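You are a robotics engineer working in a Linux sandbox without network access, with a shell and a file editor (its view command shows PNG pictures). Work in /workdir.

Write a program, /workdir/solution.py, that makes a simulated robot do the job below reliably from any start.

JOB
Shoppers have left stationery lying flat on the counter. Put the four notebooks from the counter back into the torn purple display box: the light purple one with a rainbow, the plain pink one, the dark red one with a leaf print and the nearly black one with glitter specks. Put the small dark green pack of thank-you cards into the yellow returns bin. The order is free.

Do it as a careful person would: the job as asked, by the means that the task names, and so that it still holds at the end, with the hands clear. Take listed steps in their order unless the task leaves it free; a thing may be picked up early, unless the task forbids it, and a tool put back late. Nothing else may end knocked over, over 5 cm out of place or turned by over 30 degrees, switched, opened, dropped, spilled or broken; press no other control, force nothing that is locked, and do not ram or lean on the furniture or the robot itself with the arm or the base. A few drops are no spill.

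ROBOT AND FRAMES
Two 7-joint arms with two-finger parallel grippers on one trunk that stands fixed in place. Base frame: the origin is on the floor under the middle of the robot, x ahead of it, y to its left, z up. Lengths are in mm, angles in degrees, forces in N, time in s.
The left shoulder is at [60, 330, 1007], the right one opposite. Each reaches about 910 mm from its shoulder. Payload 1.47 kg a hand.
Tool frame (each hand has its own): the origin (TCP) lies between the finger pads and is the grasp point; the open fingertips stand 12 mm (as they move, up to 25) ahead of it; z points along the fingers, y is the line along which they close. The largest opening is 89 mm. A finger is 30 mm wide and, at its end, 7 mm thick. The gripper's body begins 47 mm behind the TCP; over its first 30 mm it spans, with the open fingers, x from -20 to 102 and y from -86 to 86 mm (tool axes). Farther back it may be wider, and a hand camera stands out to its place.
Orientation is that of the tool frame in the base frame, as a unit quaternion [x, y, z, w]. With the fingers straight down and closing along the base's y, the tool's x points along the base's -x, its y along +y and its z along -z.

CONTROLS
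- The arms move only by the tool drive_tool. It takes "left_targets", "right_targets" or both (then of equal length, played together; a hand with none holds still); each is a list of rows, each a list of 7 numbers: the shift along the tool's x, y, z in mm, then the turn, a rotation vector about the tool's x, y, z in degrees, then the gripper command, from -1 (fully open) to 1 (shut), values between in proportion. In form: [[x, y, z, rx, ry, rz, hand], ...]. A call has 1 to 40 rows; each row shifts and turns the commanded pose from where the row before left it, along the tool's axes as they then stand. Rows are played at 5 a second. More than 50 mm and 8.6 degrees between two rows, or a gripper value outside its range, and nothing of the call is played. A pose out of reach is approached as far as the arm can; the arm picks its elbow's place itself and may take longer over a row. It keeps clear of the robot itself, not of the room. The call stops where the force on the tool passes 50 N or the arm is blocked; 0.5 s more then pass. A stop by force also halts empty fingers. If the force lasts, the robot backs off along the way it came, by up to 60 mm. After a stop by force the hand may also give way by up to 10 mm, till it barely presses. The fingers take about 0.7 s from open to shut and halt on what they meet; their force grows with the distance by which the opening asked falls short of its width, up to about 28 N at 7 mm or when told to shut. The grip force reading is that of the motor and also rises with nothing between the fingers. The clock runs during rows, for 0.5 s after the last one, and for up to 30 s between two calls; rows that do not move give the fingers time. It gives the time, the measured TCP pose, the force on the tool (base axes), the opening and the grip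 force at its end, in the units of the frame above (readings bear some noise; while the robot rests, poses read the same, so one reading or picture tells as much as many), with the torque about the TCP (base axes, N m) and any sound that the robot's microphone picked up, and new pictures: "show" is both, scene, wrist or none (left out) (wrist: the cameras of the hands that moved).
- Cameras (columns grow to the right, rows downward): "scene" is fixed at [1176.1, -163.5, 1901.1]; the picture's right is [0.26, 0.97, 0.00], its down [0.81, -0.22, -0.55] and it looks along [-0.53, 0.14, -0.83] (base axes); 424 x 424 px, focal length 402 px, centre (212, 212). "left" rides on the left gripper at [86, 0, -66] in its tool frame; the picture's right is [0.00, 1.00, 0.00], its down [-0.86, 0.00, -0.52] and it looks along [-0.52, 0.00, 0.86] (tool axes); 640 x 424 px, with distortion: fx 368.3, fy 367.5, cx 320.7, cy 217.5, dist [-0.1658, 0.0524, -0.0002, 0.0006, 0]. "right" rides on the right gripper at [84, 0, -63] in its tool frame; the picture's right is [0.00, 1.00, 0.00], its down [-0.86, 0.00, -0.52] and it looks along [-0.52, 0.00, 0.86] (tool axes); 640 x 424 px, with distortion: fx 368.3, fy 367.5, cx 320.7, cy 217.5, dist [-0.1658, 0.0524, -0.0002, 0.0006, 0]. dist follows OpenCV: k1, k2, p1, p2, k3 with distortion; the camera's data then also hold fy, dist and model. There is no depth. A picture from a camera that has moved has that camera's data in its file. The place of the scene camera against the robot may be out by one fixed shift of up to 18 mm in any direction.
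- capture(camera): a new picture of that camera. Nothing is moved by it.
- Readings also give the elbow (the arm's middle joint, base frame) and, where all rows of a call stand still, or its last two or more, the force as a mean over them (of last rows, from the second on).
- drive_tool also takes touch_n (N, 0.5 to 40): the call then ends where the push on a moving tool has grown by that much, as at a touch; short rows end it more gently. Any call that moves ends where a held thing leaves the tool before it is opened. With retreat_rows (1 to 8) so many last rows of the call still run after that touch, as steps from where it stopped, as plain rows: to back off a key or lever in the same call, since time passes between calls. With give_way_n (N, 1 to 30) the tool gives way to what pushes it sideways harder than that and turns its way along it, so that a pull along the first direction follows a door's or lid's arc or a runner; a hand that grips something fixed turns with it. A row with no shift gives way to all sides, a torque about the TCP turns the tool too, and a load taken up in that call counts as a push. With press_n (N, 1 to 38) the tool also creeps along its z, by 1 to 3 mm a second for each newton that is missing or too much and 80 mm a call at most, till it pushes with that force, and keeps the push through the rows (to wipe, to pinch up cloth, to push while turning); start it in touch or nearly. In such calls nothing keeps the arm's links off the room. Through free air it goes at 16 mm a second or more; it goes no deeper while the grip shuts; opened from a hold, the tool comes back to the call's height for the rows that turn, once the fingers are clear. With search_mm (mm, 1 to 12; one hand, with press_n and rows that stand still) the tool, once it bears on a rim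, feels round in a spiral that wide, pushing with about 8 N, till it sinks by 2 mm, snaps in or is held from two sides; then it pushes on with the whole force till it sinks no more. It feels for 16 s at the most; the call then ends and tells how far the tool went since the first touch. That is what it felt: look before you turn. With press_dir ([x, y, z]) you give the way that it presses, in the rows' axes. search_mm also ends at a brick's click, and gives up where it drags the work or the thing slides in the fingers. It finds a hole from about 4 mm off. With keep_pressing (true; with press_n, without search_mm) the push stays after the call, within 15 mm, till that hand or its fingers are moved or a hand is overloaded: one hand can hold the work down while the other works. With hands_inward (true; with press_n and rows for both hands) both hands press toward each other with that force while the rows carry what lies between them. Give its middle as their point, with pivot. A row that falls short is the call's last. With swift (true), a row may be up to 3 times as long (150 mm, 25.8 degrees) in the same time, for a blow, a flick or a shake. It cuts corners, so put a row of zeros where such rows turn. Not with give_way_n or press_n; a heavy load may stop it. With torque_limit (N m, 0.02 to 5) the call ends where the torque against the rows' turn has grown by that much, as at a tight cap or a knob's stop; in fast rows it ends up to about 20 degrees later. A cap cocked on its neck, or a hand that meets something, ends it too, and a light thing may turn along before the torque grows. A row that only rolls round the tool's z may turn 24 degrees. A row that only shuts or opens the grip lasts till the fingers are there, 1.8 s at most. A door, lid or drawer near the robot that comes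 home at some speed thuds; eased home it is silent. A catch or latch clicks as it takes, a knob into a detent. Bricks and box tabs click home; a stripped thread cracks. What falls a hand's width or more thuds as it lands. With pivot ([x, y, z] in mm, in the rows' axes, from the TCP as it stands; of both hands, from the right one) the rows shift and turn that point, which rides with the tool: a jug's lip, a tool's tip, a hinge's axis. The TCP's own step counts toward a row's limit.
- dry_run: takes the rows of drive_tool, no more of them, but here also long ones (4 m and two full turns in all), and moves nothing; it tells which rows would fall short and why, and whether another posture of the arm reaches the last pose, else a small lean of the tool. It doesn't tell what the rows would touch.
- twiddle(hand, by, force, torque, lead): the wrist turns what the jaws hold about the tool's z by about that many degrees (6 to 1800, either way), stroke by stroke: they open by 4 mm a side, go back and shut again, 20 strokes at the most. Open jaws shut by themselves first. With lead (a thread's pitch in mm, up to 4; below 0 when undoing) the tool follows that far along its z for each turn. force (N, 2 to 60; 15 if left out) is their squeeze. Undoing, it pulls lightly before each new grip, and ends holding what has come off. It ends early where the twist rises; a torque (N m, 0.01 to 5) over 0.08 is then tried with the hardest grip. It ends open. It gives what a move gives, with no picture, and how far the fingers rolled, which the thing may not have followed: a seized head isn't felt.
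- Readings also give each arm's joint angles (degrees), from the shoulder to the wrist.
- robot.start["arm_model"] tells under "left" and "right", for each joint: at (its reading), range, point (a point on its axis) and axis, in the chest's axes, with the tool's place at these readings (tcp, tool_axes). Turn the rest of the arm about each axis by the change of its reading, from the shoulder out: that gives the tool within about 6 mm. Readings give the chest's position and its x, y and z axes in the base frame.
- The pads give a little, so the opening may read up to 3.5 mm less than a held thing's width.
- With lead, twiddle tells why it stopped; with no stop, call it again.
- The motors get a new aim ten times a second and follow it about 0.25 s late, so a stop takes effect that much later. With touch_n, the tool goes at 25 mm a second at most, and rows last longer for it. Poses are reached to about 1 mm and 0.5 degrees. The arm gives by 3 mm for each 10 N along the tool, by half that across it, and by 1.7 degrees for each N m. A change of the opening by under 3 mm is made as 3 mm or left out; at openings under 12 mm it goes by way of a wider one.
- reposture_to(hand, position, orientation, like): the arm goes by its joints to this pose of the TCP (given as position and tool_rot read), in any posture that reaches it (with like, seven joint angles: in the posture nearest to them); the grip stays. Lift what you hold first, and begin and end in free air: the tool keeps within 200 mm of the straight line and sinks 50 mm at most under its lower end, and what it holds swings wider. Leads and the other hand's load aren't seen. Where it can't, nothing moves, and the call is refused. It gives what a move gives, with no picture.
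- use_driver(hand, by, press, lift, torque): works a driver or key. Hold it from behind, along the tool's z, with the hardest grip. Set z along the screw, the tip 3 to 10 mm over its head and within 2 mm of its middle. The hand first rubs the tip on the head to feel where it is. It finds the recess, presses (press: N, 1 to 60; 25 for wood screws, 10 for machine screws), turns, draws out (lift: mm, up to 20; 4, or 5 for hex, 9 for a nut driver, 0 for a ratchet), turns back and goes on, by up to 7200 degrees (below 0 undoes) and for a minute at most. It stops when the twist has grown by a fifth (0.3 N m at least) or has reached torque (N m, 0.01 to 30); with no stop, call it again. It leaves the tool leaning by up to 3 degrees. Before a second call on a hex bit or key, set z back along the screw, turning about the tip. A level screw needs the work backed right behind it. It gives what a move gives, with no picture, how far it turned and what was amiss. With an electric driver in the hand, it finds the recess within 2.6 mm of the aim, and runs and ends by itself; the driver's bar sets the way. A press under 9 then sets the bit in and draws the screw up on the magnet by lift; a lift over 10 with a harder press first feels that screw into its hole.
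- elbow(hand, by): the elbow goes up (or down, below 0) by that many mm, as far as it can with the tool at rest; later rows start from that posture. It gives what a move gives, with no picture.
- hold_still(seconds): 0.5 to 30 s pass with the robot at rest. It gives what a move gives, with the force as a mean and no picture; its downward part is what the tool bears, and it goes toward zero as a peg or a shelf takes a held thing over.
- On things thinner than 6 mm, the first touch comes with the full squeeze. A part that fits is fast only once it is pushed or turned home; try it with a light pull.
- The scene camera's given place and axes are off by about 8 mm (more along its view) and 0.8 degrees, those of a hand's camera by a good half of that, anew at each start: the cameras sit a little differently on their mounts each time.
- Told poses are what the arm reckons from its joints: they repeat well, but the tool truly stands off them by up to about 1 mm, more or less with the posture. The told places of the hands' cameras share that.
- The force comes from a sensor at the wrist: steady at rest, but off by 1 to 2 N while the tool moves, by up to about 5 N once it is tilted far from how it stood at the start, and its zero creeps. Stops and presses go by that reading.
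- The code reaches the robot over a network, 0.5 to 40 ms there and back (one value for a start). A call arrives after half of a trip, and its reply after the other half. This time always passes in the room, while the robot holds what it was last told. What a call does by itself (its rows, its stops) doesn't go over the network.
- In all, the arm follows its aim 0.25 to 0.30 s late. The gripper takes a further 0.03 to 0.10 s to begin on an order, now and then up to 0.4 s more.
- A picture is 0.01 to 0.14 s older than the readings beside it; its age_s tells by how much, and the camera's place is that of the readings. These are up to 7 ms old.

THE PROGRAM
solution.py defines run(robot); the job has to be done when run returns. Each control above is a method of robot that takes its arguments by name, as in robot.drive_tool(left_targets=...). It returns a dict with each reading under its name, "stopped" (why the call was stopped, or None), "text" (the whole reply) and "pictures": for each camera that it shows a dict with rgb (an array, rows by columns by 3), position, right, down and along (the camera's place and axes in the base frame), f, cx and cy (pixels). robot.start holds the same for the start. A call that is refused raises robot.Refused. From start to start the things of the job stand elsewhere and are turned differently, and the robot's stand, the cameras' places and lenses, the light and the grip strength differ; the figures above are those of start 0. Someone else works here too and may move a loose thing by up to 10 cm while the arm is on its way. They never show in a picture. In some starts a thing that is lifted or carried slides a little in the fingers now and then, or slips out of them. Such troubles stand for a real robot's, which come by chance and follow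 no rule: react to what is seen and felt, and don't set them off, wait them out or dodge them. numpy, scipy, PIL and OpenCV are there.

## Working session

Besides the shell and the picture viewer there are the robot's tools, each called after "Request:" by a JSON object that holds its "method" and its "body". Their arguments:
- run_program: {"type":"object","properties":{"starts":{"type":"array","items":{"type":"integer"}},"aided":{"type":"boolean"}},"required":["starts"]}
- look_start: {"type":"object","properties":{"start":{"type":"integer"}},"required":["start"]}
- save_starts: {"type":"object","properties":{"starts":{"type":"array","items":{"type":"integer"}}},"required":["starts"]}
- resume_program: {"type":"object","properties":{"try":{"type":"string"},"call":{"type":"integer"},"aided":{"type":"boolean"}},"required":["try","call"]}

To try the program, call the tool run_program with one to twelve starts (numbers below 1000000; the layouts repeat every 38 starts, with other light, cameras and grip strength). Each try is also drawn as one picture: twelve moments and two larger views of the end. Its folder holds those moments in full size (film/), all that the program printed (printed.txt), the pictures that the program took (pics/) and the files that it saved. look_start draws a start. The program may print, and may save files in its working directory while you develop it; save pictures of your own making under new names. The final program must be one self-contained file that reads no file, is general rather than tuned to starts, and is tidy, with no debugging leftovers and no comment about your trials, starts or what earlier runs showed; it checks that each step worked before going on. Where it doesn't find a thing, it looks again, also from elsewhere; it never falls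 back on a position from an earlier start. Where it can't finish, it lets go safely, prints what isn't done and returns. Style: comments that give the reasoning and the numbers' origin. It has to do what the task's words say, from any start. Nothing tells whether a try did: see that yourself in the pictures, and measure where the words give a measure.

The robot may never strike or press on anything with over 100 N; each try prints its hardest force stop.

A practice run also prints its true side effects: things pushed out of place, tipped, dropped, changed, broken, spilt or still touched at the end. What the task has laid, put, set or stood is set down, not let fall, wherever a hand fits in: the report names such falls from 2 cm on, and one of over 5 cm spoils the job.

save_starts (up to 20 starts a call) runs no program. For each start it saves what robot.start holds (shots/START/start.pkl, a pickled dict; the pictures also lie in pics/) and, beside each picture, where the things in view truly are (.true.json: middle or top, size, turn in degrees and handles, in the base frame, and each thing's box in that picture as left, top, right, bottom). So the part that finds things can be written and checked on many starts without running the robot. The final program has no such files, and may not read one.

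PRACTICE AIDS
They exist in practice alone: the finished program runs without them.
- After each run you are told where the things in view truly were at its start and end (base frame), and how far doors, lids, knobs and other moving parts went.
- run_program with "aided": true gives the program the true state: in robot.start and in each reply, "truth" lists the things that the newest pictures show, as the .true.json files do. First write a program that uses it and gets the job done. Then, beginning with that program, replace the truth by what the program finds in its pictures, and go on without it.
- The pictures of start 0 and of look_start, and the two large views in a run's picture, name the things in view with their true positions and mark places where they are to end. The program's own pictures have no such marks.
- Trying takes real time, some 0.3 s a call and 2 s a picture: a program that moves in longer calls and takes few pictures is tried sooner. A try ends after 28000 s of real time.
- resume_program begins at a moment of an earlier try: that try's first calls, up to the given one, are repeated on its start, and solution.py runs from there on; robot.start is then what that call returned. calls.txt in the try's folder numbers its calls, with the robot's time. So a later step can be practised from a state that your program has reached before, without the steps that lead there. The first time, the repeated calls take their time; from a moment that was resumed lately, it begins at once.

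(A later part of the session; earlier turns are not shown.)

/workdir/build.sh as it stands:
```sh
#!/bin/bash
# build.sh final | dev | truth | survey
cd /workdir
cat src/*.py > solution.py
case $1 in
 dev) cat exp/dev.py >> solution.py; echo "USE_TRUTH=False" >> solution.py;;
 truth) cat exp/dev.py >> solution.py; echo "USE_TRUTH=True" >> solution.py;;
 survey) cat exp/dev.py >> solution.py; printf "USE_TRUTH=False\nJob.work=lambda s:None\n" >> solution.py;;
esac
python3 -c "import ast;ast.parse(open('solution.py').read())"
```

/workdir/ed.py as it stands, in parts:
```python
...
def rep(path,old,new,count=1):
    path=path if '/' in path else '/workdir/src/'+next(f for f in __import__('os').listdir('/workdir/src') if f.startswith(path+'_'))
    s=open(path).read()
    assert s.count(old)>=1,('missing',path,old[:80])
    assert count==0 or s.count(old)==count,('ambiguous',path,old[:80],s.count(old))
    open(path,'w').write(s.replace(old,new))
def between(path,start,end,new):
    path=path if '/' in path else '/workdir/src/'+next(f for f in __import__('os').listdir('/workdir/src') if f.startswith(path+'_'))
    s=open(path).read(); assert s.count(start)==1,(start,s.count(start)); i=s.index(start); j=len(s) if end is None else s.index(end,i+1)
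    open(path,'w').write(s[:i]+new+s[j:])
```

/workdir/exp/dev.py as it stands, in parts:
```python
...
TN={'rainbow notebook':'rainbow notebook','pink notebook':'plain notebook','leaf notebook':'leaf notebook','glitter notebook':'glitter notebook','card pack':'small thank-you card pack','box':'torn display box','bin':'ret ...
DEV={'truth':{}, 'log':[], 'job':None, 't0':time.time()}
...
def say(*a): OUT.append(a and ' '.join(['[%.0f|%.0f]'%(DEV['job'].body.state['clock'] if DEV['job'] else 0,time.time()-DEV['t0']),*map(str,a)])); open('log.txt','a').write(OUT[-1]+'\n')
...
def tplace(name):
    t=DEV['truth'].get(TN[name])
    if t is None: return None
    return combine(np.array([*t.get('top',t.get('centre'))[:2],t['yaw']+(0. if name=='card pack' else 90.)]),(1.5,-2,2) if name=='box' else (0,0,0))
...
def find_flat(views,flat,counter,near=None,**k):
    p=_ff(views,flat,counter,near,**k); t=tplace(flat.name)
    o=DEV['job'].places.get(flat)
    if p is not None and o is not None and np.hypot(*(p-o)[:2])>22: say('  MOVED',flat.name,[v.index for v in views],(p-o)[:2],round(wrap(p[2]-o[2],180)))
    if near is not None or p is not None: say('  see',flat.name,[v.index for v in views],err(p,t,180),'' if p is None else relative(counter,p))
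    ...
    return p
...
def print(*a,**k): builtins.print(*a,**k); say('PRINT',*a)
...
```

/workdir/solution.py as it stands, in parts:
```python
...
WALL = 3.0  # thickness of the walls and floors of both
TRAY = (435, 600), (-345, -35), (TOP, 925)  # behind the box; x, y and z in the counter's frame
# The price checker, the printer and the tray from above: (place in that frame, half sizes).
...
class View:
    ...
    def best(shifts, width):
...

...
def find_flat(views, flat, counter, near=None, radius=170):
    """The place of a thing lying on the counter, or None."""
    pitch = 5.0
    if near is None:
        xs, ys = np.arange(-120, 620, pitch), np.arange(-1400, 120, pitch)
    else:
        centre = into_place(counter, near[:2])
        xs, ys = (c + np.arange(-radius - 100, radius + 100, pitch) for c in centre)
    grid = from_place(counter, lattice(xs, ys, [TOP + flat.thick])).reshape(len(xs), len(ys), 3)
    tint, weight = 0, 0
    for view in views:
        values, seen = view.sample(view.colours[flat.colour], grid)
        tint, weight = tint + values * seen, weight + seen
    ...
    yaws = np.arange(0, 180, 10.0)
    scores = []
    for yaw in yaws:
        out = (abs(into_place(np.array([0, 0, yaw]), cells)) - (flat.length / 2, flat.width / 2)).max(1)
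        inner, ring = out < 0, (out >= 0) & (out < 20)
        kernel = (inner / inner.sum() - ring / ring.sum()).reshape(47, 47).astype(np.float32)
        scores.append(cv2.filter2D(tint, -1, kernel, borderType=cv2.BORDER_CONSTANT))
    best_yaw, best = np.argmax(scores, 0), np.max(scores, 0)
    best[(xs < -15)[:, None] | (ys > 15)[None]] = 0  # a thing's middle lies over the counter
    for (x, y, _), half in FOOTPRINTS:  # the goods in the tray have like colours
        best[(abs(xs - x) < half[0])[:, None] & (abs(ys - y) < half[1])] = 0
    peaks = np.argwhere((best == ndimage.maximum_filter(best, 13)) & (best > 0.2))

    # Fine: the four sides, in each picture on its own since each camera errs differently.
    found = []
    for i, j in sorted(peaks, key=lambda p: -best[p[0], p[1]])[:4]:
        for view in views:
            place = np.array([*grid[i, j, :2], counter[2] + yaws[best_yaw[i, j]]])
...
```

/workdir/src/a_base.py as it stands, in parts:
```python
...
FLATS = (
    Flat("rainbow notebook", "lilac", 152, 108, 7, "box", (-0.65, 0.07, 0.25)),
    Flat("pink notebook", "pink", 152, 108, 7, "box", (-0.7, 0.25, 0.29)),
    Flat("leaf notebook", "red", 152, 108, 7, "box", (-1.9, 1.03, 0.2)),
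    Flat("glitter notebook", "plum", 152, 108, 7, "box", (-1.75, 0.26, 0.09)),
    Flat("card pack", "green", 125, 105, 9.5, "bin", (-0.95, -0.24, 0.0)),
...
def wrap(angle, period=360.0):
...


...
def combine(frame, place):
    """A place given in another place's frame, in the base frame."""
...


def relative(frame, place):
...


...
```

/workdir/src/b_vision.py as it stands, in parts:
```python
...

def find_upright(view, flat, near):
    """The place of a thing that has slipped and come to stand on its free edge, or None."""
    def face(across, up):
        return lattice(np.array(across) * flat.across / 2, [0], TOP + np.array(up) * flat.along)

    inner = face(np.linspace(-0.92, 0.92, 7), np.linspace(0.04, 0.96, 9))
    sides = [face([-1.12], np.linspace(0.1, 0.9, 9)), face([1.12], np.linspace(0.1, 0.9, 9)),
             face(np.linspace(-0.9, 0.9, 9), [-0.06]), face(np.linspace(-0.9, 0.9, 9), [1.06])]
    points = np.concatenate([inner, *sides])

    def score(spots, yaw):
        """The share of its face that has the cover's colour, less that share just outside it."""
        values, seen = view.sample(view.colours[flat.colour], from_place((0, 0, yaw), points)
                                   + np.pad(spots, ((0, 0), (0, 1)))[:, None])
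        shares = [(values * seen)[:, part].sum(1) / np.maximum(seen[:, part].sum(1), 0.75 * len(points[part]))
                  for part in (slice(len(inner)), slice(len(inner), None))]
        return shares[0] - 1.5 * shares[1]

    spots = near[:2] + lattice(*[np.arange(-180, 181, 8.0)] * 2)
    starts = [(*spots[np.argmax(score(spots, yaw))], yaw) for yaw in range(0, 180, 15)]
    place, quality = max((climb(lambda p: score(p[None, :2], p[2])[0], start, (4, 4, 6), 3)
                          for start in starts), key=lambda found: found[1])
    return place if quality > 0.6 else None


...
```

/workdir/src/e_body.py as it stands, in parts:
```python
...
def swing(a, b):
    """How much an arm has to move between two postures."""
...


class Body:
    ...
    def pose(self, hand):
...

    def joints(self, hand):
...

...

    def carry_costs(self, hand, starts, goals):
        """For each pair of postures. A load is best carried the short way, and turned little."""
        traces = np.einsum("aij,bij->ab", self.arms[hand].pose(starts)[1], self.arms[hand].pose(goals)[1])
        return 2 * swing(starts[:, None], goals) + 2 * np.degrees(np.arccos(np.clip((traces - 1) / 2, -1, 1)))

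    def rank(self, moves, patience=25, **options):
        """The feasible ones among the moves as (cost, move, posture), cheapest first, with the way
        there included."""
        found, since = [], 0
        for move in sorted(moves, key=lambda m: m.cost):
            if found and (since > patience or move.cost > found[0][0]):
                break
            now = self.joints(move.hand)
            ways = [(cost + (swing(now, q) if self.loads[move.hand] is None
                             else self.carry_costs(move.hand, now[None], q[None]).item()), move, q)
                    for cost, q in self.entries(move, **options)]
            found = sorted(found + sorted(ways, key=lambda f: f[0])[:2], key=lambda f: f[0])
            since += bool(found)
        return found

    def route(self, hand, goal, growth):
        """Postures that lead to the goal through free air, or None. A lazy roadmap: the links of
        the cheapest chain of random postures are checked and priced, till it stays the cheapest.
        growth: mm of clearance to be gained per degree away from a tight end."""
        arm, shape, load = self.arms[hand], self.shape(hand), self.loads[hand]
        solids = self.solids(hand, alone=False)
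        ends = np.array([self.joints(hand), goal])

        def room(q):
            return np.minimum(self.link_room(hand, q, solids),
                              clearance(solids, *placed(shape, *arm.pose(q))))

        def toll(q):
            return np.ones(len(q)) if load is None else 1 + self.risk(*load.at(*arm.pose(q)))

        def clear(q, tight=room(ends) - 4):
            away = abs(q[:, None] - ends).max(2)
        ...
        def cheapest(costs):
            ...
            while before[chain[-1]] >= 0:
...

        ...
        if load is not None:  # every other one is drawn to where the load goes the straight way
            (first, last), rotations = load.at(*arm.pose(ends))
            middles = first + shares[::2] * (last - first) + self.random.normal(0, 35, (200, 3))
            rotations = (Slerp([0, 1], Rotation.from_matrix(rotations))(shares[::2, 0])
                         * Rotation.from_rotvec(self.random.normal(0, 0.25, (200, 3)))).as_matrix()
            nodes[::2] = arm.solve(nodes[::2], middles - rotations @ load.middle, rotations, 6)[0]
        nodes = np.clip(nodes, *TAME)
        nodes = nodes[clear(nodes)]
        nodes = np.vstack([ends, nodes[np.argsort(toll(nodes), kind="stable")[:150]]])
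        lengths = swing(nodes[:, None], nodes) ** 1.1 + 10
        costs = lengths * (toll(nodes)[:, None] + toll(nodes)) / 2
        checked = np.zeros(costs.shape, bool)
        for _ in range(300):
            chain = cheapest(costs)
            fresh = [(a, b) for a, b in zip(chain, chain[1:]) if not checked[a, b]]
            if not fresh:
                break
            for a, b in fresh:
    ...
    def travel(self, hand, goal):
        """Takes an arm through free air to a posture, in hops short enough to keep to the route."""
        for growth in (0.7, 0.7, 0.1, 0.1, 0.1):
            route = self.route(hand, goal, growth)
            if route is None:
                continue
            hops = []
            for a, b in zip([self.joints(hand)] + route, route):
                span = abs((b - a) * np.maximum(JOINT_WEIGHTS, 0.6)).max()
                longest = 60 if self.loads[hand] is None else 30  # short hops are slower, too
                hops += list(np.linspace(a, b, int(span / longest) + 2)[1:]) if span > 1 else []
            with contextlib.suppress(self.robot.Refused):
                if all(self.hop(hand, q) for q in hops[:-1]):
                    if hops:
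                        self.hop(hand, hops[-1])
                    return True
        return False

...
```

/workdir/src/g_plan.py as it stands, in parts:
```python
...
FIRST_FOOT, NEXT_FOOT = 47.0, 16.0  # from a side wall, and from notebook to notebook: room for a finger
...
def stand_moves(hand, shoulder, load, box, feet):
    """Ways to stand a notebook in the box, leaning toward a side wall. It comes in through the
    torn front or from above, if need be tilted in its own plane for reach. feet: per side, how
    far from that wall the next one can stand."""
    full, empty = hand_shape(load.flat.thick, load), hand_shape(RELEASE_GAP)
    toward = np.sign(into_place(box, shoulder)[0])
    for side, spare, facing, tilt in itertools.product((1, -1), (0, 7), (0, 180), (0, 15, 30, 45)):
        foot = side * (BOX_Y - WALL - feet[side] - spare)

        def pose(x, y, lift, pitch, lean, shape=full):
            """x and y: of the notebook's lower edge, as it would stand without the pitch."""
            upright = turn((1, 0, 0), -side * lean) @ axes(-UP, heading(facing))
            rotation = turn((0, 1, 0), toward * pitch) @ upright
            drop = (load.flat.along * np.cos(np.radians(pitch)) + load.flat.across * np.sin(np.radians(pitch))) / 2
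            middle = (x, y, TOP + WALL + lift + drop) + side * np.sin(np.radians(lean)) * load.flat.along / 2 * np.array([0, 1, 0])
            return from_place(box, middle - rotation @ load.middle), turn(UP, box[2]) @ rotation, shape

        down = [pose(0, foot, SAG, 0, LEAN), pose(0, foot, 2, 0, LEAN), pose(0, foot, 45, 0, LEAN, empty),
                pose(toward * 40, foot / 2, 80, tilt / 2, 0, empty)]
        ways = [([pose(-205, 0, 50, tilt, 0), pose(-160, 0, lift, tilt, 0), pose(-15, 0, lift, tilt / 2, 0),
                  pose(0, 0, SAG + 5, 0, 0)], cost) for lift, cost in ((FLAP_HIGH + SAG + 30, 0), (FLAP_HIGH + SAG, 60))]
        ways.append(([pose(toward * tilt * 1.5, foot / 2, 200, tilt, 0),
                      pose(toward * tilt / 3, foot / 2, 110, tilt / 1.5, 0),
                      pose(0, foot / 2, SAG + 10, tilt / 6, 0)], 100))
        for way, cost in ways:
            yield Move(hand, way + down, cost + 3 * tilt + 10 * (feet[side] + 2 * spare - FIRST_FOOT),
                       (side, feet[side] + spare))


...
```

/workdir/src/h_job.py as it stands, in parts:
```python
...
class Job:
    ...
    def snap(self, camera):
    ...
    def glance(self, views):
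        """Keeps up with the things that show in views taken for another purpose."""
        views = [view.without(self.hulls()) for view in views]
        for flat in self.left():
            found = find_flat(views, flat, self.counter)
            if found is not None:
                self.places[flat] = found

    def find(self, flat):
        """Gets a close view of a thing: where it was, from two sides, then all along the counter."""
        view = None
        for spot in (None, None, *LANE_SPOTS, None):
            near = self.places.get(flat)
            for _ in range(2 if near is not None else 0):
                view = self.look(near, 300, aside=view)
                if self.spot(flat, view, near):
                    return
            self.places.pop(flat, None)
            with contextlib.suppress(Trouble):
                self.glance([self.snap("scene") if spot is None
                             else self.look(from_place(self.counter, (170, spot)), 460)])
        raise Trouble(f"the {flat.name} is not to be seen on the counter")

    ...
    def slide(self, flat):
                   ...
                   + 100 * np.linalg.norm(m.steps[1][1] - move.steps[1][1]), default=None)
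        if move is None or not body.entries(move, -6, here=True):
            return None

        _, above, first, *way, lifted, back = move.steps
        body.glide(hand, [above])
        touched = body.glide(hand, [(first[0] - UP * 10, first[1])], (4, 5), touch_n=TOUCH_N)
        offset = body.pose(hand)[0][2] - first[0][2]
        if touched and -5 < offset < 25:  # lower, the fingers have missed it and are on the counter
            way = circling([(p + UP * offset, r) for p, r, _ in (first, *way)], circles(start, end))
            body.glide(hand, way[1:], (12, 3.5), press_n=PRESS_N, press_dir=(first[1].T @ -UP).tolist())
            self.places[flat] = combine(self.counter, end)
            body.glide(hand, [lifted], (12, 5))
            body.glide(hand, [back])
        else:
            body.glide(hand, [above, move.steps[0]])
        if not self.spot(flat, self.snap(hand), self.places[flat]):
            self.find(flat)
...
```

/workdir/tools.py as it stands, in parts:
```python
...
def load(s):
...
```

```bash
cd /workdir; cat exp/mock.py; cat exp/lv.py; cat exp/sv.py; cat sm.py; ls runs | tail -30; sed -n 185,215p src/b_vision.py | head -0; grep -n "def find_front" -A 32 src/b_vision.py
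```

```text
# kinematic mock: exercises the planning logic without pictures or physics
exec(open('/workdir/exp/all.py').read())
import traceback
rng=np.random.default_rng(0)
class Refused(Exception): pass
class Mock:
    Refused=Refused
    def __init__(s,n):
        st,tr=load(n); s.start=st; s.st=dict(st); s.tr=tr
        s.arms={h:Arm(st['arm_model'][h],st['chest position']) for h in HANDS}
        s.pl={f:tplace(tr,f.name) for f in FLATS}; s.homes={k:tplace(tr,k) for k in('box','bin')}
        box=s.homes['box']; yaw=np.round(wrap(box[2],180)/45)*45; rev=abs(wrap(box[2]-yaw))>90
        off={4:(321,152),12:(310,180),26:(333,190),2:(283,243),16:(286,228),28:(305,224),32:(289,230),33:(297,140)}.get(n%38,(346,220))
        s.C=combine((box[0],box[1],yaw),(-off[0],off[1],0)); s.held=None; s.clock=0; s.calls=0; s.min=[]
    def put(s,h,q):
        p,R=s.arms[h].pose(q); s.st=dict(s.st); s.st[h+'_joint angles']=np.array(q); s.st[h+'_position']=p[0]; s.st[h+'_tool_rot']=Rotation.from_matrix(R[0]).as_quat(); s.st['stopped']=None; s.st['clock']=s.clock; s.calls+=1
        return s.st
    def reposture_to(s,hand,position,orientation,like):
        s.clock+=1.8; return s.put(hand,like)
    def dry_run(s,**k): return {}
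    def hold_still(s,seconds): return dict(s.st,stopped=None)
    def capture(s,camera): return {'pictures':{camera:camera}}
    def drive_tool(s,left_targets=None,right_targets=None,touch_n=None,press_n=None,press_dir=None):
        h='left' if left_targets else 'right'; rows=left_targets or right_targets; a=s.arms[h]
        q=np.array([s.st[h+'_joint angles']],float); p,R=(x[0] for x in a.pose(q)); p0,R0=p,R; stop=None; s.clock+=0.5
        for r in rows:
            assert np.linalg.norm(r[:3])<=50 and np.linalg.norm(r[3:6])<=8.6
            p=p+R@r[:3]; R=R@Rotation.from_rotvec(r[3:6],degrees=True).as_matrix(); s.clock+=0.25
            gap=44.4*(1-r[6])
            if touch_n and (R@r[:3])[2]<-1:
                L=job.body.loads[h]
                low=(p+R[:,2]*L.ahead)[2]-864 if L else (p+R[:,2]*fingertip(gap))[2]-867-TIP_HALF*np.hypot(*R[:2,2])
                if low<0: p=p-UP*low; stop='touch'
            q,e=a.solve(q,p,R,8)
            if e[0]>3 or np.minimum(q-a.low,a.high-q).min()<4: print('   MOCK falls short',e,q); break
            if stop: break
        if press_n:
            f=min(s.pl,key=lambda f:np.hypot(*(s.pl[f][:2]-p0[:2]))); d=bearing((R@R0.T)[:,0])
            t0=p0+R0[:,2]*fingertip(gap); t1=p+R[:,2]*fingertip(gap); d*=0.98
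            s.pl[f]=np.array([*(t1[:2]+(turn(UP,d)@(np.r_[s.pl[f][:2],0]-t0))[:2]),s.pl[f][2]+d])+rng.normal(0,1.5,3)
        if gap<1 and s.held is None and s.st[h+'_finger_gap']>20:
            s.held=min(s.pl,key=lambda f:np.hypot(*(s.pl[f][:2]-p[:2]))); s.pl.pop(s.held)
        if gap>12: s.held=None
        s.put(h,q[0]); s.st[h+'_finger_gap']=max(gap,s.held.thick if s.held else 0); s.st['stopped']=stop
        return s.st
class V:
    on_hand=True; basis=np.eye(3)
    def without(s,h): return s
def find_mount(*s): return np.zeros(3)
def view(self,cam,pic,counter):
    v=V(); h=pic if pic in HANDS else 'left'; p,R=self.pose(h); v.eye=p+R@CAMERA; return v
Body.view=view
def find_front(v): return combine(M.C,(0,-300,0))
def find_corner(v,f): return M.C
def front_edge(*a): return 0.
def find_flat(v,flat,c,near=None): return M.pl[flat]+rng.normal(0,(2,2,.5)) if flat in M.pl else None
def shows_inside(*a): return True
def has_shifted(*a): return False
def find_container(v,kind,c,near=None): return M.homes[kind]+rng.normal(0,(2,2,.7))
VERB=os.environ.get('V'); stats={}
def wm(cls,name):
    f=getattr(cls,name)
    def g(self,*a,**k):
        stats[name]=stats.get(name,0)+1
        if VERB and name!='begin': print('%.0f'%M.clock,name,[(x.name,relative(M.C,M.pl[x]) if x in M.pl else None) for x in a if isinstance(x,Flat)])
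        r=f(self,*a,**k)
        if VERB and name=='begin': print('    ',r.hand,'cost %.0f'%r.cost,self.joints(r.hand), r.detail if r.detail is not None and not isinstance(r.detail[0],Load) else '')
        return r
    setattr(cls,name,g)
for n in ('find','slide','pinch','stand','lay','recover'): wm(Job,n)
wm(Body,'begin')
_r=Body.route
def r_(s,hand,goal,growth):
    t=time.time(); r=_r(s,hand,goal,growth)
    if r and s.loads[hand]:
        q=np.vstack([np.linspace(a,b,int(swing(a,b)/3)+2) for a,b in zip([s.joints(hand)]+r,r)]); p,R=s.arms[hand].pose(q); m=p+R@s.loads[hand].middle; c=into_place(M.C,m)
        stats.setdefault('carry',[]).append('%d/%d/%d/%.1f/%d'%(c[:,0].min(),c[:,2].max()-TOP,len(q)*3,job.risk(m).mean(),time.time()-t))
    pass; stats['route_t']=round(stats.get('route_t',0)+time.time()-t,1)
    if r is None: stats['noroute']=stats.get('noroute',0)+1
    if VERB and (r is None or len(r)>1): print('       route',hand,s.joints(hand),'->',goal,growth,r and len(r),'%.1fs'%(time.time()-t))
    return r
Body.route=r_
_c=Body.can_run
def c_(s,m):
    r=_c(s,m)
    if not r: stats['cannot']=stats.get('cannot',0)+1; VERB and print('       cannot run')
    return r
Body.can_run=c_
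_i=Job.__init__
def i_(s,r):
    global job; job=s; _i(s,r)
Job.__init__=i_
for n in [int(a) for a in sys.argv[1:]]:
    M=Mock(n); M.start=dict(M.start,pictures={h:h for h in HANDS+("scene",)}); stats.clear(); t=time.time()
    try: run(M)
    except Exception: traceback.print_exc()
    print(n,'done',len(job.done),stats,'clock %.0f calls %d cpu %.0f'%(M.clock,M.calls,time.time()-t),flush=True)
# load views of a run: L=views(run); v=mk(L,i)
exec(open('/workdir/exp/all.py').read())
import pickle
def views(run):
    st,log=pickle.load(open(f'/workdir/runs/{run}/views.pkl','rb'))
    for e in log:
        e['pic']=dict(e['pic'],rgb=cv2.imdecode(e['pic']['rgb'],1)); e['start']=st
    return log
def mk(e,counter='own'):
    b=body_of(e['start']); b.state=e['state']; b.mounts=e['start']['mounts']
    for h,l in e['loads'].items():
        b.loads[h]=l and Load(next(f for f in FLATS if f.name==l[0]),l[1])
    return b.view(e['camera'],e['pic'],e['counter'] if isinstance(counter,str) else counter)
def tp(e,name):
    n={'box':'torn display box','bin':'returns bin'}.get(name) or TN[name]
    t=e['truth'].get(n)
    return None if t is None else combine(np.array([*t.get('top',t.get('centre'))[:2],t['yaw']+(0. if name=='card pack' else 90.)]),(1.5,-2,2) if name=='box' else (0,0,0))
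def overlay(v,kind,place,im=None,col=(255,0,0),sc=2):
    if im is None: im=cv2.resize(v.cam['rgb'],None,fx=sc,fy=sc,interpolation=cv2.INTER_CUBIC)
    for f in container_faces(kind):
        for a,b in zip(f,np.roll(f,-1,0)):
            for uv in v.project(from_place(place,np.linspace(a,b,25))): cv2.circle(im,np.round((uv+.5)*sc-.5).astype(int),1,col,-1)
    return im
# sv.py run out cols scale idx...
exec(open('/workdir/exp/lv.py').read())
L=views(sys.argv[1]); cols=int(sys.argv[3]); sc=float(sys.argv[4]); ims=[]
for i in map(int,sys.argv[5:]):
    im=cv2.resize(L[i]['pic']['rgb'],None,fx=sc,fy=sc,interpolation=cv2.INTER_AREA); im=cv2.copyMakeBorder(im,0,0,0,int(640*sc+.5)-im.shape[1],0); cv2.putText(im,str(i),(3,16),0,0.6,(255,0,0),2); ims.append(im)
while len(ims)%cols: ims.append(ims[0]*0)
save(sys.argv[2],np.vstack([np.hstack(ims[i:i+cols]) for i in range(0,len(ims),cols)]))
# sm.py run-prefix: anomalies of the tries
import sys,glob,re
for d in sorted(glob.glob(f'/workdir/runs/{sys.argv[1]}*')):
    try: L=open(d+'/log.txt').read().split('\n')
    except OSError: continue
    n=lambda k:sum(bool(re.match(r'\[\S+\] '+k+' ',l)) for l in L)
    print(d.split('/')[-1],L[-2],'slides',n('slide'),'finds',n('find'),'pinches',n('pinch'),'homes',n('is_home'),'ok',sum('inside' in l and 'True' in l for l in L))
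    last=None;k=0
    for l in L:
        if re.search('PRINT|STOP|REFUSED|SOUND|dry_run|False|MOVED|see (box|bin).*NONE|put_back|deviates',l):
            if 'STOP' in l and 'left the tool' in l and len(sys.argv)<3: continue
            t=l.split('] ',1)[1][:40]
            if t!=last and k<14: print('    ',l[:150]); k+=1
            last=t
010_start9
011_start9
012_start9
013_start0
013_start1
013_start2
013_start4
014_start0
014_start3
015_start1
015_start15
015_start16
015_start2
015_start4
015_start5
016_start5
017_start5
018_start5
019_start5
020_start3
021_start12
021_start13
021_start14
021_start6
021_start7
021_start8
022_start6
023_start12
024_start12
025_start7
154:def find_front(views):
155-    """A place on the counter's front edge, with x into the counter and y to the left, or None.
156-    First the tightest line with next to no counter before it, then where the colour changes."""
157-    def lines(offsets, yaw, pitch):
158-        points = lattice(offsets, np.arange(-1200, 800, pitch), [TOP]).reshape(len(offsets), -1, 3)
159-        return from_place((0, 0, yaw), points)
160-
161-    offsets, yaws = np.arange(-100, 700, 10.0), np.arange(-75, 76, 2.5)
162-    masses = [counter_share(views, lines(offsets, yaw, 15)).sum(1) for yaw in yaws]
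163-    table = ndimage.correlate1d(masses, np.r_[np.full(22, -1.6), 0, np.linspace(1, 0, 22)])
164-    table[:, (offsets < 120) | (offsets > 480)] = 0  # inside the robot's stand, or out of its reach
165-    i, j = np.unravel_index(np.argmax(table), table.shape)
166-    line = offsets[j], yaws[i]
167-    for widths, steps in (((8, 14, 22), (8, 1.2)), ((2, 4, 8), (2, 0.3))):
168-        line, support = climb(lambda p: np.mean([edge_support(
169-            views, lines([p[0]], p[1], 5), heading(p[1]), w) for w in widths]), line, steps, 3)
170-    return combine((0, 0, line[1]), (line[0], 0, 0)) if support * 5 > 150 else None  # mm seen
171-
172-
173-def find_corner(views, front):
174-    """The counter's frame: the place of its front left corner, or None."""
175-    ends = np.arange(-500, 1100, 2.0)
176-    points = lattice(np.arange(5, 200, 5), ends, [TOP]).reshape(-1, len(ends), 3)
177-    points = from_place(front, points.transpose(1, 0, 2))
178-    support = np.mean([edge_support(views, points, heading(front[2] - 90), w) for w in (3, 7, 14)], 0)
179-    beyond = ndimage.correlate1d(counter_share(views, points[:, :30]).mean(1),
180-                                 np.r_[np.zeros(141), np.full(120, 1 / 120)], mode="constant")
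181-    support *= ramp(beyond, 0.3, 0.1)  # no more counter from 20 to 260 mm on
182-    return combine(front, (0, ends[np.argmax(support)], 0)) if support.max() * 5 > 30 else None
183-
184-
185-def front_edge(view, counter, near):
186-    """How far the front edge beside a point lies from where it is expected, in this picture."""
```

```bash
cd /workdir; cat exp/all.py; cat ed.py; sed -i 's/job.risk(m).mean()/job.risk(m,R).mean()/' exp/mock.py; export OMP_NUM_THREADS=1; (python3 exp/mock.py 13 12 6 9 10 > tmp/m1.txt 2>&1 &) ; python3 exp/mock.py 14 17 18 19 20 > tmp/m2.txt 2>&1; sleep 20; cat tmp/m1.txt tmp/m2.txt
```

```text
import sys,time,os; sys.path.insert(0,'/workdir')
from tools import load,save,loadpic
exec(''.join(open(f'/workdir/src/{f}').read() for f in sorted(os.listdir('/workdir/src')) if f.endswith('.py')))
np.set_printoptions(precision=1,suppress=True,linewidth=220)
TN={'rainbow notebook':'rainbow notebook','pink notebook':'plain notebook','leaf notebook':'leaf notebook','glitter notebook':'glitter notebook','card pack':'small thank-you card pack'}
class R_: pass
def body_of(st):
    r=R_(); r.start=st; return Body(r,None)
def tplace(tr,name):
    if name in('box','bin'):
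        t=tr['torn display box' if name=='box' else 'returns bin']; return np.array([*t.get('top',t.get('centre'))[:2],t['yaw']+90.])
    t=tr[TN[name]]; return np.array([*t['centre'][:2],t['yaw']+(0. if name=='card pack' else 90.)])
# tiny exact-replace helper: from ed import rep
def rep(path,old,new,count=1):
    path=path if '/' in path else '/workdir/src/'+next(f for f in __import__('os').listdir('/workdir/src') if f.startswith(path+'_'))
    s=open(path).read()
    assert s.count(old)>=1,('missing',path,old[:80])
    assert count==0 or s.count(old)==count,('ambiguous',path,old[:80],s.count(old))
    open(path,'w').write(s.replace(old,new))
def between(path,start,end,new):
    path=path if '/' in path else '/workdir/src/'+next(f for f in __import__('os').listdir('/workdir/src') if f.startswith(path+'_'))
    s=open(path).read(); assert s.count(start)==1,(start,s.count(start)); i=s.index(start); j=len(s) if end is None else s.index(end,i+1)
    open(path,'w').write(s[:i]+new+s[j:])
13 done 5 {'begin': 26, 'route_t': 82.8, 'slide': 8, 'pinch': 5, 'stand': 4, 'carry': ['88/151/144/1.4/4', '91/128/93/0.2/0', '78/290/216/2.7/2', '83/131/141/0.3/0', '75/161/54/1.7/0'], 'noroute': 17, 'lay': 1} clock 323 calls 171 cpu 139
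12 done 5 {'begin': 28, 'route_t': 39.5, 'slide': 10, 'pinch': 5, 'stand': 4, 'carry': ['72/139/108/1.1/0', '74/129/105/0.9/0', '83/290/180/2.4/3', '85/220/225/1.7/2', '80/202/168/3.7/4'], 'lay': 1, 'noroute': 6} clock 359 calls 186 cpu 125
6 done 5 {'begin': 26, 'route_t': 27.1, 'slide': 8, 'pinch': 5, 'stand': 4, 'carry': ['85/129/105/0.2/0', '84/129/135/0.1/0', '86/141/105/2.0/3', '86/137/171/0.7/4', '78/255/273/1.7/3'], 'lay': 1, 'noroute': 3} clock 320 calls 167 cpu 92
9 done 5 {'begin': 28, 'route_t': 16.1, 'slide': 10, 'pinch': 5, 'stand': 4, 'carry': ['80/158/108/0.3/0', '6/160/237/4.2/5', '95/178/177/0.7/4', '91/129/129/0.1/0', '70/188/195/1.5/1'], 'noroute': 1, 'lay': 1} clock 357 calls 185 cpu 82
14 done 5 {'begin': 27, 'route_t': 15.3, 'slide': 9, 'pinch': 5, 'stand': 4, 'carry': ['83/148/153/0.3/0', '86/180/132/1.4/2', '19/232/333/3.3/4', '88/135/162/1.3/4', '79/183/126/1.6/0'], 'lay': 1} clock 348 calls 181 cpu 75
17 done 5 {'begin': 26, 'route_t': 10.8, 'slide': 8, 'pinch': 5, 'stand': 4, 'carry': ['80/128/105/0.3/0', '79/133/123/0.4/0', '83/229/195/2.3/4', '88/150/183/1.1/4', '79/202/129/1.7/0'], 'lay': 1} clock 329 calls 173 cpu 64
18 done 5 {'begin': 28, 'route_t': 52.4, 'slide': 10, 'pinch': 5, 'stand': 4, 'carry': ['89/128/165/1.2/4', '79/131/129/0.4/0', '100/306/264/2.7/1', '79/145/117/0.4/0', '78/176/129/1.3/0'], 'noroute': 10, 'lay': 1} clock 374 calls 193 cpu 119
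19 done 5 {'begin': 28, 'route_t': 7.4, 'slide': 10, 'pinch': 5, 'stand': 4, 'carry': ['87/148/96/0.4/0', '85/129/102/0.2/0', '76/160/141/1.4/2', '62/277/213/4.2/2', '80/129/141/1.5/1'], 'lay': 1} clock 333 calls 171 cpu 88
20 done 5 {'begin': 28, 'route_t': 6.1, 'slide': 10, 'pinch': 5, 'stand': 4, 'carry': ['78/158/117/0.3/0', '79/129/129/0.2/0', '76/166/96/2.2/1', '77/178/102/2.4/2', '82/188/192/1.6/1'], 'lay': 1} clock 333 calls 170 cpu 76
```

```bash
cd /workdir; export OMP_NUM_THREADS=1; cat tmp/m1.txt | tail -1; (V=1 python3 exp/mock.py 18 > tmp/v18.txt 2>&1 &) ; V=1 python3 exp/mock.py 13 > tmp/v13.txt 2>&1; sleep 3; grep -B1 -A1 None tmp/v13.txt | cut -c1-170 | head -40; echo; grep None tmp/v18.txt | cut -c1-170 | head -12
```

```text
10 done 5 {'begin': 27, 'route_t': 25.8, 'slide': 9, 'pinch': 5, 'stand': 4, 'carry': ['84/148/96/0.3/0', '80/155/114/1.7/1', '35/150/282/3.2/5', '88/261/210/1.7/4', '-23/226/288/5.2/4'], 'lay': 1, 'noroute': 2} clock 350 calls 181 cpu 89
159 stand []
       route left [  33.8   22.8   33.8  130.8 -118.    87.4 -122.1] -> [ 104.    62.7 -117.7  104.3   55.2  106.7   33. ] 0.7 None 4.4s
       route left [  33.8   22.8   33.8  130.8 -118.    87.4 -122.1] -> [ 104.    62.7 -117.7  104.3   55.2  106.7   33. ] 0.7 None 4.4s
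       route left [  33.8   22.8   33.8  130.8 -118.    87.4 -122.1] -> [ 104.    62.7 -117.7  104.3   55.2  106.7   33. ] 0.1 None 4.4s
       route left [  33.8   22.8   33.8  130.8 -118.    87.4 -122.1] -> [ 104.    62.7 -117.7  104.3   55.2  106.7   33. ] 0.1 None 4.3s
       route left [  33.8   22.8   33.8  130.8 -118.    87.4 -122.1] -> [ 104.    62.7 -117.7  104.3   55.2  106.7   33. ] 0.1 None 4.2s
       route left [  33.8   22.8   33.8  130.8 -118.    87.4 -122.1] -> [ 104.    62.7 -117.7  104.3   55.2  106.7   33. ] 0.7 None 4.2s
       route left [  33.8   22.8   33.8  130.8 -118.    87.4 -122.1] -> [ 104.    62.7 -117.7  104.3   55.2  106.7   33. ] 0.7 None 4.5s
       route left [  33.8   22.8   33.8  130.8 -118.    87.4 -122.1] -> [ 104.    62.7 -117.7  104.3   55.2  106.7   33. ] 0.1 None 4.2s
       route left [  33.8   22.8   33.8  130.8 -118.    87.4 -122.1] -> [ 104.    62.7 -117.7  104.3   55.2  106.7   33. ] 0.1 None 4.4s
       route left [  33.8   22.8   33.8  130.8 -118.    87.4 -122.1] -> [ 104.    62.7 -117.7  104.3   55.2  106.7   33. ] 0.1 None 4.5s
       route left [  33.8   22.8   33.8  130.8 -118.    87.4 -122.1] -> [ 104.    62.7 -117.7  104.3   55.2  106.7   33. ] 0.7 None 4.2s
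       route left [  33.8   22.8   33.8  130.8 -118.    87.4 -122.1] -> [ 104.    62.7 -117.7  104.3   55.2  106.7   33. ] 0.7 None 4.3s
       route left [  33.8   22.8   33.8  130.8 -118.    87.4 -122.1] -> [ 104.    62.7 -117.7  104.3   55.2  106.7   33. ] 0.1 None 4.3s
       route left [  33.8   22.8   33.8  130.8 -118.    87.4 -122.1] -> [ 104.    62.7 -117.7  104.3   55.2  106.7   33. ] 0.1 None 4.3s
       route left [  33.8   22.8   33.8  130.8 -118.    87.4 -122.1] -> [ 104.    62.7 -117.7  104.3   55.2  106.7   33. ] 0.1 None 4.2s
       route left [  33.8   22.8   33.8  130.8 -118.    87.4 -122.1] -> [  87.6   39.6 -112.3   79.6   31.5   99.3   30.2] 0.7 None 3.9s
       route left [  33.8   22.8   33.8  130.8 -118.    87.4 -122.1] -> [  87.6   39.6 -112.3   79.6   31.5   99.3   30.2] 0.7 None 4.0s
       route left [  33.8   22.8   33.8  130.8 -118.    87.4 -122.1] -> [  87.6   39.6 -112.3   79.6   31.5   99.3   30.2] 0.1 4 2.0s

       route left [  28.    19.3   52.7  141.6 -107.6   98.  -119.2] -> [ 106.2   73.3 -124.3  105.6   61.9  116.3   34.1] 0.7 None 4.6s
       route left [  28.    19.3   52.7  141.6 -107.6   98.  -119.2] -> [ 106.2   73.3 -124.3  105.6   61.9  116.3   34.1] 0.7 None 4.4s
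       route left [  28.    19.3   52.7  141.6 -107.6   98.  -119.2] -> [ 106.2   73.3 -124.3  105.6   61.9  116.3   34.1] 0.1 None 4.0s
       route left [  28.    19.3   52.7  141.6 -107.6   98.  -119.2] -> [ 106.2   73.3 -124.3  105.6   61.9  116.3   34.1] 0.1 None 4.4s
       route left [  28.    19.3   52.7  141.6 -107.6   98.  -119.2] -> [ 106.2   73.3 -124.3  105.6   61.9  116.3   34.1] 0.1 None 4.4s
       route left [  28.    19.3   52.7  141.6 -107.6   98.  -119.2] -> [ 106.2   73.3 -124.3  105.6   61.9  116.3   34.1] 0.7 None 4.4s
       route left [  28.    19.3   52.7  141.6 -107.6   98.  -119.2] -> [ 106.2   73.3 -124.3  105.6   61.9  116.3   34.1] 0.7 None 4.3s
       route left [  28.    19.3   52.7  141.6 -107.6   98.  -119.2] -> [ 106.2   73.3 -124.3  105.6   61.9  116.3   34.1] 0.1 None 4.3s
       route left [  28.    19.3   52.7  141.6 -107.6   98.  -119.2] -> [ 106.2   73.3 -124.3  105.6   61.9  116.3   34.1] 0.1 None 4.3s
       route left [  28.    19.3   52.7  141.6 -107.6   98.  -119.2] -> [ 106.2   73.3 -124.3  105.6   61.9  116.3   34.1] 0.1 None 4.1s
```

```bash
cd /workdir; grep -v None tmp/v13.txt | grep -A3 -E "pinch|stand|lay" | grep -v "^--" | cut -c1-150 | head -50
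```

```text
26 pinch [('rainbow notebook', array([  32.2, -300.1,  -45.2]))]
     left cost 0 [  62.8   14.9   25.5  140.2  -95.    94.6 -116.6] 
36 stand []
       route left [  54.    10.1   17.7  144.6 -108.    84.7 -115.4] -> [ 39.   -7.   -6.7 109.7  -0.8  77.2  77.8] 0.7 3 4.8s
     left cost 0 [ 39.   -7.   -6.7 109.7  -0.8  77.2  77.8] (-1, 47.0)
     left cost 0 [ 30.7  -5.7  -9.   99.8 -28.9  71.1  65.4] 
77 pinch [('pink notebook', array([ 38.6, -93.3,  -1.7]))]
     left cost 0 [  93.8   25.8    2.7  119.9  -45.4  116.4 -112.7] 
90 stand []
       route left [  87.4   14.7   -1.7  136.6  -53.5  107.6 -113. ] -> [  61.1   -5.1  -31.2  106.9   -2.7   77.4 -103.4] 0.7 3 0.3s
     left cost 160 [  61.1   -5.1  -31.2  106.9   -2.7   77.4 -103.4] (-1, 63.0)
     left cost 0 [ 57.4  34.  -58.4  57.2  -2.5 101.6  86.7] 
144 pinch [('leaf notebook', array([  32.1, -385.1,  -46.5]))]
     left cost 0 [  42.7   27.    39.7  128.8 -108.8   98.3 -123. ] 
159 stand []
       route left [  33.8   22.8   33.8  130.8 -118.    87.4 -122.1] -> [  87.6   39.6 -112.3   79.6   31.5   99.3   30.2] 0.1 4 2.0s
     left cost 145 [  87.6   39.6 -112.3   79.6   31.5   99.3   30.2] (1, 47.0)
     left cost 0 [  98.3   47.9 -113.2   99.1   31.2   72.1   24.7] 
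217 pinch [('glitter notebook', array([  30.8, -599.4,  135.2]))]
     left cost 0 [  56.7   51.3   15.8   80.7 -114.5   80.    40.6] 
232 stand []
       route left [  49.4   51.7   12.7   78.2 -118.8   70.8   41.3] -> [  39.4   -7.1   -7.6  109.8   -1.    77.2 -102.2] 0.7 3 0.5s
     left cost 320 [  39.4   -7.1   -7.6  109.8   -1.    77.2 -102.2] (-1, 79.0)
     left cost 0 [ 30.4  -6.3  -8.7 100.5 -29.   71.2  65.5] 
288 pinch [('card pack', array([  21.1, -659.6,   32.2]))]
     left cost 0 [  54.4   52.9    9.2   75.6 -124.4   61.2   44.3] 
303 lay []
       route left [  47.7   58.2    7.5   64.8 -128.    51.6   43.4] -> [ 31.   45.6  14.4  54.3 -65.3  75.    0.1] 0.7 2 0.3s
     left cost 107 [ 31.   45.6  14.4  54.3 -65.3  75.    0.1] (array([0.8, 0.6, 0. ]), -90)
     left cost 0 [12.9 26.4 11.3 62.5 -6.5 60.5  3. ] 
13 done 5 {'begin': 26, 'route_t': 80.6, 'slide': 8, 'pinch': 5, 'stand': 4, 'carry': ['88/151/144/1.4/4', '91/128/93/0.2/0', '78/290/216/2.7/1', '83/
```

```bash
cd /workdir; cat > /tmp/e5.py <<'EOF'
import sys; sys.path.insert(0,'/workdir')
from ed import *
between('e','    def carry_costs(','    def rank(','''    def carry_costs(self, hand, starts, goals):
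        """For each pair of postures. A load is best carried the short way, turned little, and
        without the elbow having to swing right round."""
        first, last = (self.arms[hand].pose(q)[1] for q in (starts, goals))
        cosines = (np.einsum("aij,bij->ab", first, last) - 1) / 2
        elbow = np.linalg.norm((starts[:, None] - goals)[..., :4], axis=-1)
        return (2 * swing(starts[:, None], goals) + 2 * np.degrees(np.arccos(np.clip(cosines, -1, 1)))
                + 4 * np.maximum(elbow - 90, 0))

''')
rep('e','def route(self, hand, goal, growth):','def route(self, hand, goal, choosy):')
rep('e','''till it stays the cheapest.
        growth: mm of clearance to be gained per degree away from a tight end."""''','''till it stays the cheapest.
        A choosy search takes only the safest postures, and leaves a tight end more briskly."""''')
rep('e','''        ends = np.array([self.joints(hand), goal])
''','''        ends = np.array([self.joints(hand), goal])
        growth = 0.7 if choosy else 0.1  # mm of clearance to be gained per degree
''')
rep('e','''        nodes = np.vstack([ends, nodes[np.argsort(toll(nodes), kind="stable")[:150]]])
''','''        nodes = nodes[np.argsort(toll(nodes), kind="stable")[:150]] if choosy else nodes[:70]
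        nodes = np.vstack([ends, nodes])
''')
rep('e','''        for growth in (0.7, 0.7, 0.1, 0.1, 0.1):
            route = self.route(hand, goal, growth)''','''        for choosy in (True, True, False, False, False):
            route = self.route(hand, goal, choosy)''')
rep('g','10 * (feet[side] + 2 * spare - FIRST_FOOT)','7 * (feet[side] + 3 * spare - FIRST_FOOT)')
rep('h','''            found = find_flat(views, flat, self.counter)
            if found is not None:
                self.places[flat] = found
''','''            near = self.places.get(flat)
            found = find_flat(views, flat, self.counter, near)
            if found is not None and (near is None or np.hypot(*(found - near)[:2]) > 35):
                self.places[flat] = found
''')
rep('h','''        if touched and -5 < offset < 25:  # lower, the fingers have missed it and are on the counter
''','''        # Any lower, the fingers have missed it and are on the counter.
        if touched and -5 < offset < 25 and lies_at(self.snap(hand), flat, self.places[flat]):
''')
rep('b','''def find_upright(''','''def lies_at(view, flat, place):
    return True


def find_upright(''')
EOF
python3 /tmp/e5.py
cat >> exp/dev.py <<'EOF'
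_la=lies_at
def lies_at(v,f,p):
    r=_la(v,f,p); DEV['log'][v.index]['touch']=(f.name,p); say('  lies_at',f.name,v.index,r); return r
EOF
cat > /tmp/r.py <<'EOF'
exec(open('/workdir/exp/all.py').read())
ys=[];xs=[]
for n in range(38):
    try: st,tr=load(n)
    except Exception as e: continue
    box=tplace(tr,'box'); yaw=np.round(wrap(box[2],180)/45)*45
    off={4:(321,152),12:(310,180),26:(333,190),2:(283,243),16:(286,228),28:(305,224),32:(289,230),33:(297,140)}.get(n%38,(346,220))
    C=combine((box[0],box[1],yaw),(-off[0],off[1],0))
    for f in FLATS:
        if TN[f.name] in tr: p=relative(C,tplace(tr,f.name)); xs.append(p[0]); ys.append(p[1])
print(len(xs),np.percentile(xs,[0,5,50,95,100]),np.percentile(ys,[0,5,50,95,100]))
EOF
export OMP_NUM_THREADS=1; python3 /tmp/r.py;  (python3 exp/mock.py 13 10 9 > tmp/m1.txt 2>&1 &) ; python3 exp/mock.py 18 12 14 > tmp/m2.txt 2>&1; sleep 25; cat tmp/m1.txt tmp/m2.txt
```

```text
190 [ 46.   61.5 104.5 201.5 251.2] [-1032.   -944.9  -470.    -71.2   -58. ]
13 done 5 {'begin': 26, 'route_t': 51.4, 'slide': 8, 'pinch': 5, 'stand': 4, 'carry': ['88/151/144/1.4/4', '91/128/93/0.2/0', '86/290/219/3.3/3', '83/139/144/0.3/0', '75/161/60/1.4/0'], 'noroute': 10, 'lay': 1} clock 324 calls 172 cpu 104
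10 done 5 {'begin': 27, 'route_t': 7.9, 'slide': 9, 'pinch': 5, 'stand': 4, 'carry': ['87/148/96/0.3/0', '81/182/87/2.3/1', '82/129/123/0.1/0', '82/317/195/2.0/4', '76/223/129/2.2/0'], 'lay': 1} clock 327 calls 168 cpu 70
9 done 5 {'begin': 28, 'route_t': 9.7, 'slide': 10, 'pinch': 5, 'stand': 4, 'carry': ['81/158/99/0.6/0', '85/129/120/0.1/0', '88/178/177/0.7/3', '93/128/123/0.2/0', '76/192/204/1.3/1'], 'noroute': 1, 'lay': 1} clock 341 calls 176 cpu 68
18 done 5 {'begin': 28, 'route_t': 9.1, 'slide': 10, 'pinch': 5, 'stand': 4, 'carry': ['87/128/165/1.2/4', '79/137/138/0.3/0', '86/278/216/3.1/2', '75/128/144/0.2/0', '85/169/138/0.9/0'], 'lay': 1} clock 376 calls 195 cpu 70
12 done 5 {'begin': 28, 'route_t': 1.5, 'slide': 10, 'pinch': 5, 'stand': 4, 'carry': ['83/129/117/1.0/0', '72/151/102/1.0/0', '77/129/96/0.8/0', '76/200/123/1.8/0', '71/136/114/1.1/0'], 'lay': 1} clock 337 calls 164 cpu 82
14 done 5 {'begin': 26, 'route_t': 8.7, 'slide': 8, 'pinch': 5, 'stand': 4, 'carry': ['79/148/144/0.2/0', '86/183/132/1.5/3', '86/128/123/0.1/0', '91/223/114/1.7/0', '80/310/333/2.7/3'], 'lay': 1} clock 332 calls 173 cpu 67
```

```bash
cd /workdir; python3 - <<'EOF'
from ed import *
rep('b','xs, ys = np.arange(-120, 620, pitch), np.arange(-1400, 120, pitch)','xs, ys = np.arange(-120, 620, pitch), np.arange(LANE_END - 120, 120, pitch)')
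rep('b','''    best[(xs < -15)[:, None] | (ys > 15)[None]] = 0  # a thing's middle lies over the counter
''','''    best[(xs < -15)[:, None] | (ys > 15) | (ys < LANE_END)] = 0  # a thing's middle lies over the counter
''')
rep('a','''TRAY = (435''','''LANE_END = -1250.0  # along the counter, from its left end; beyond are the till's things, out of reach
TRAY = (435''')
EOF
./build.sh dev; wc -l solution.py
```

```text
2068 solution.py
```

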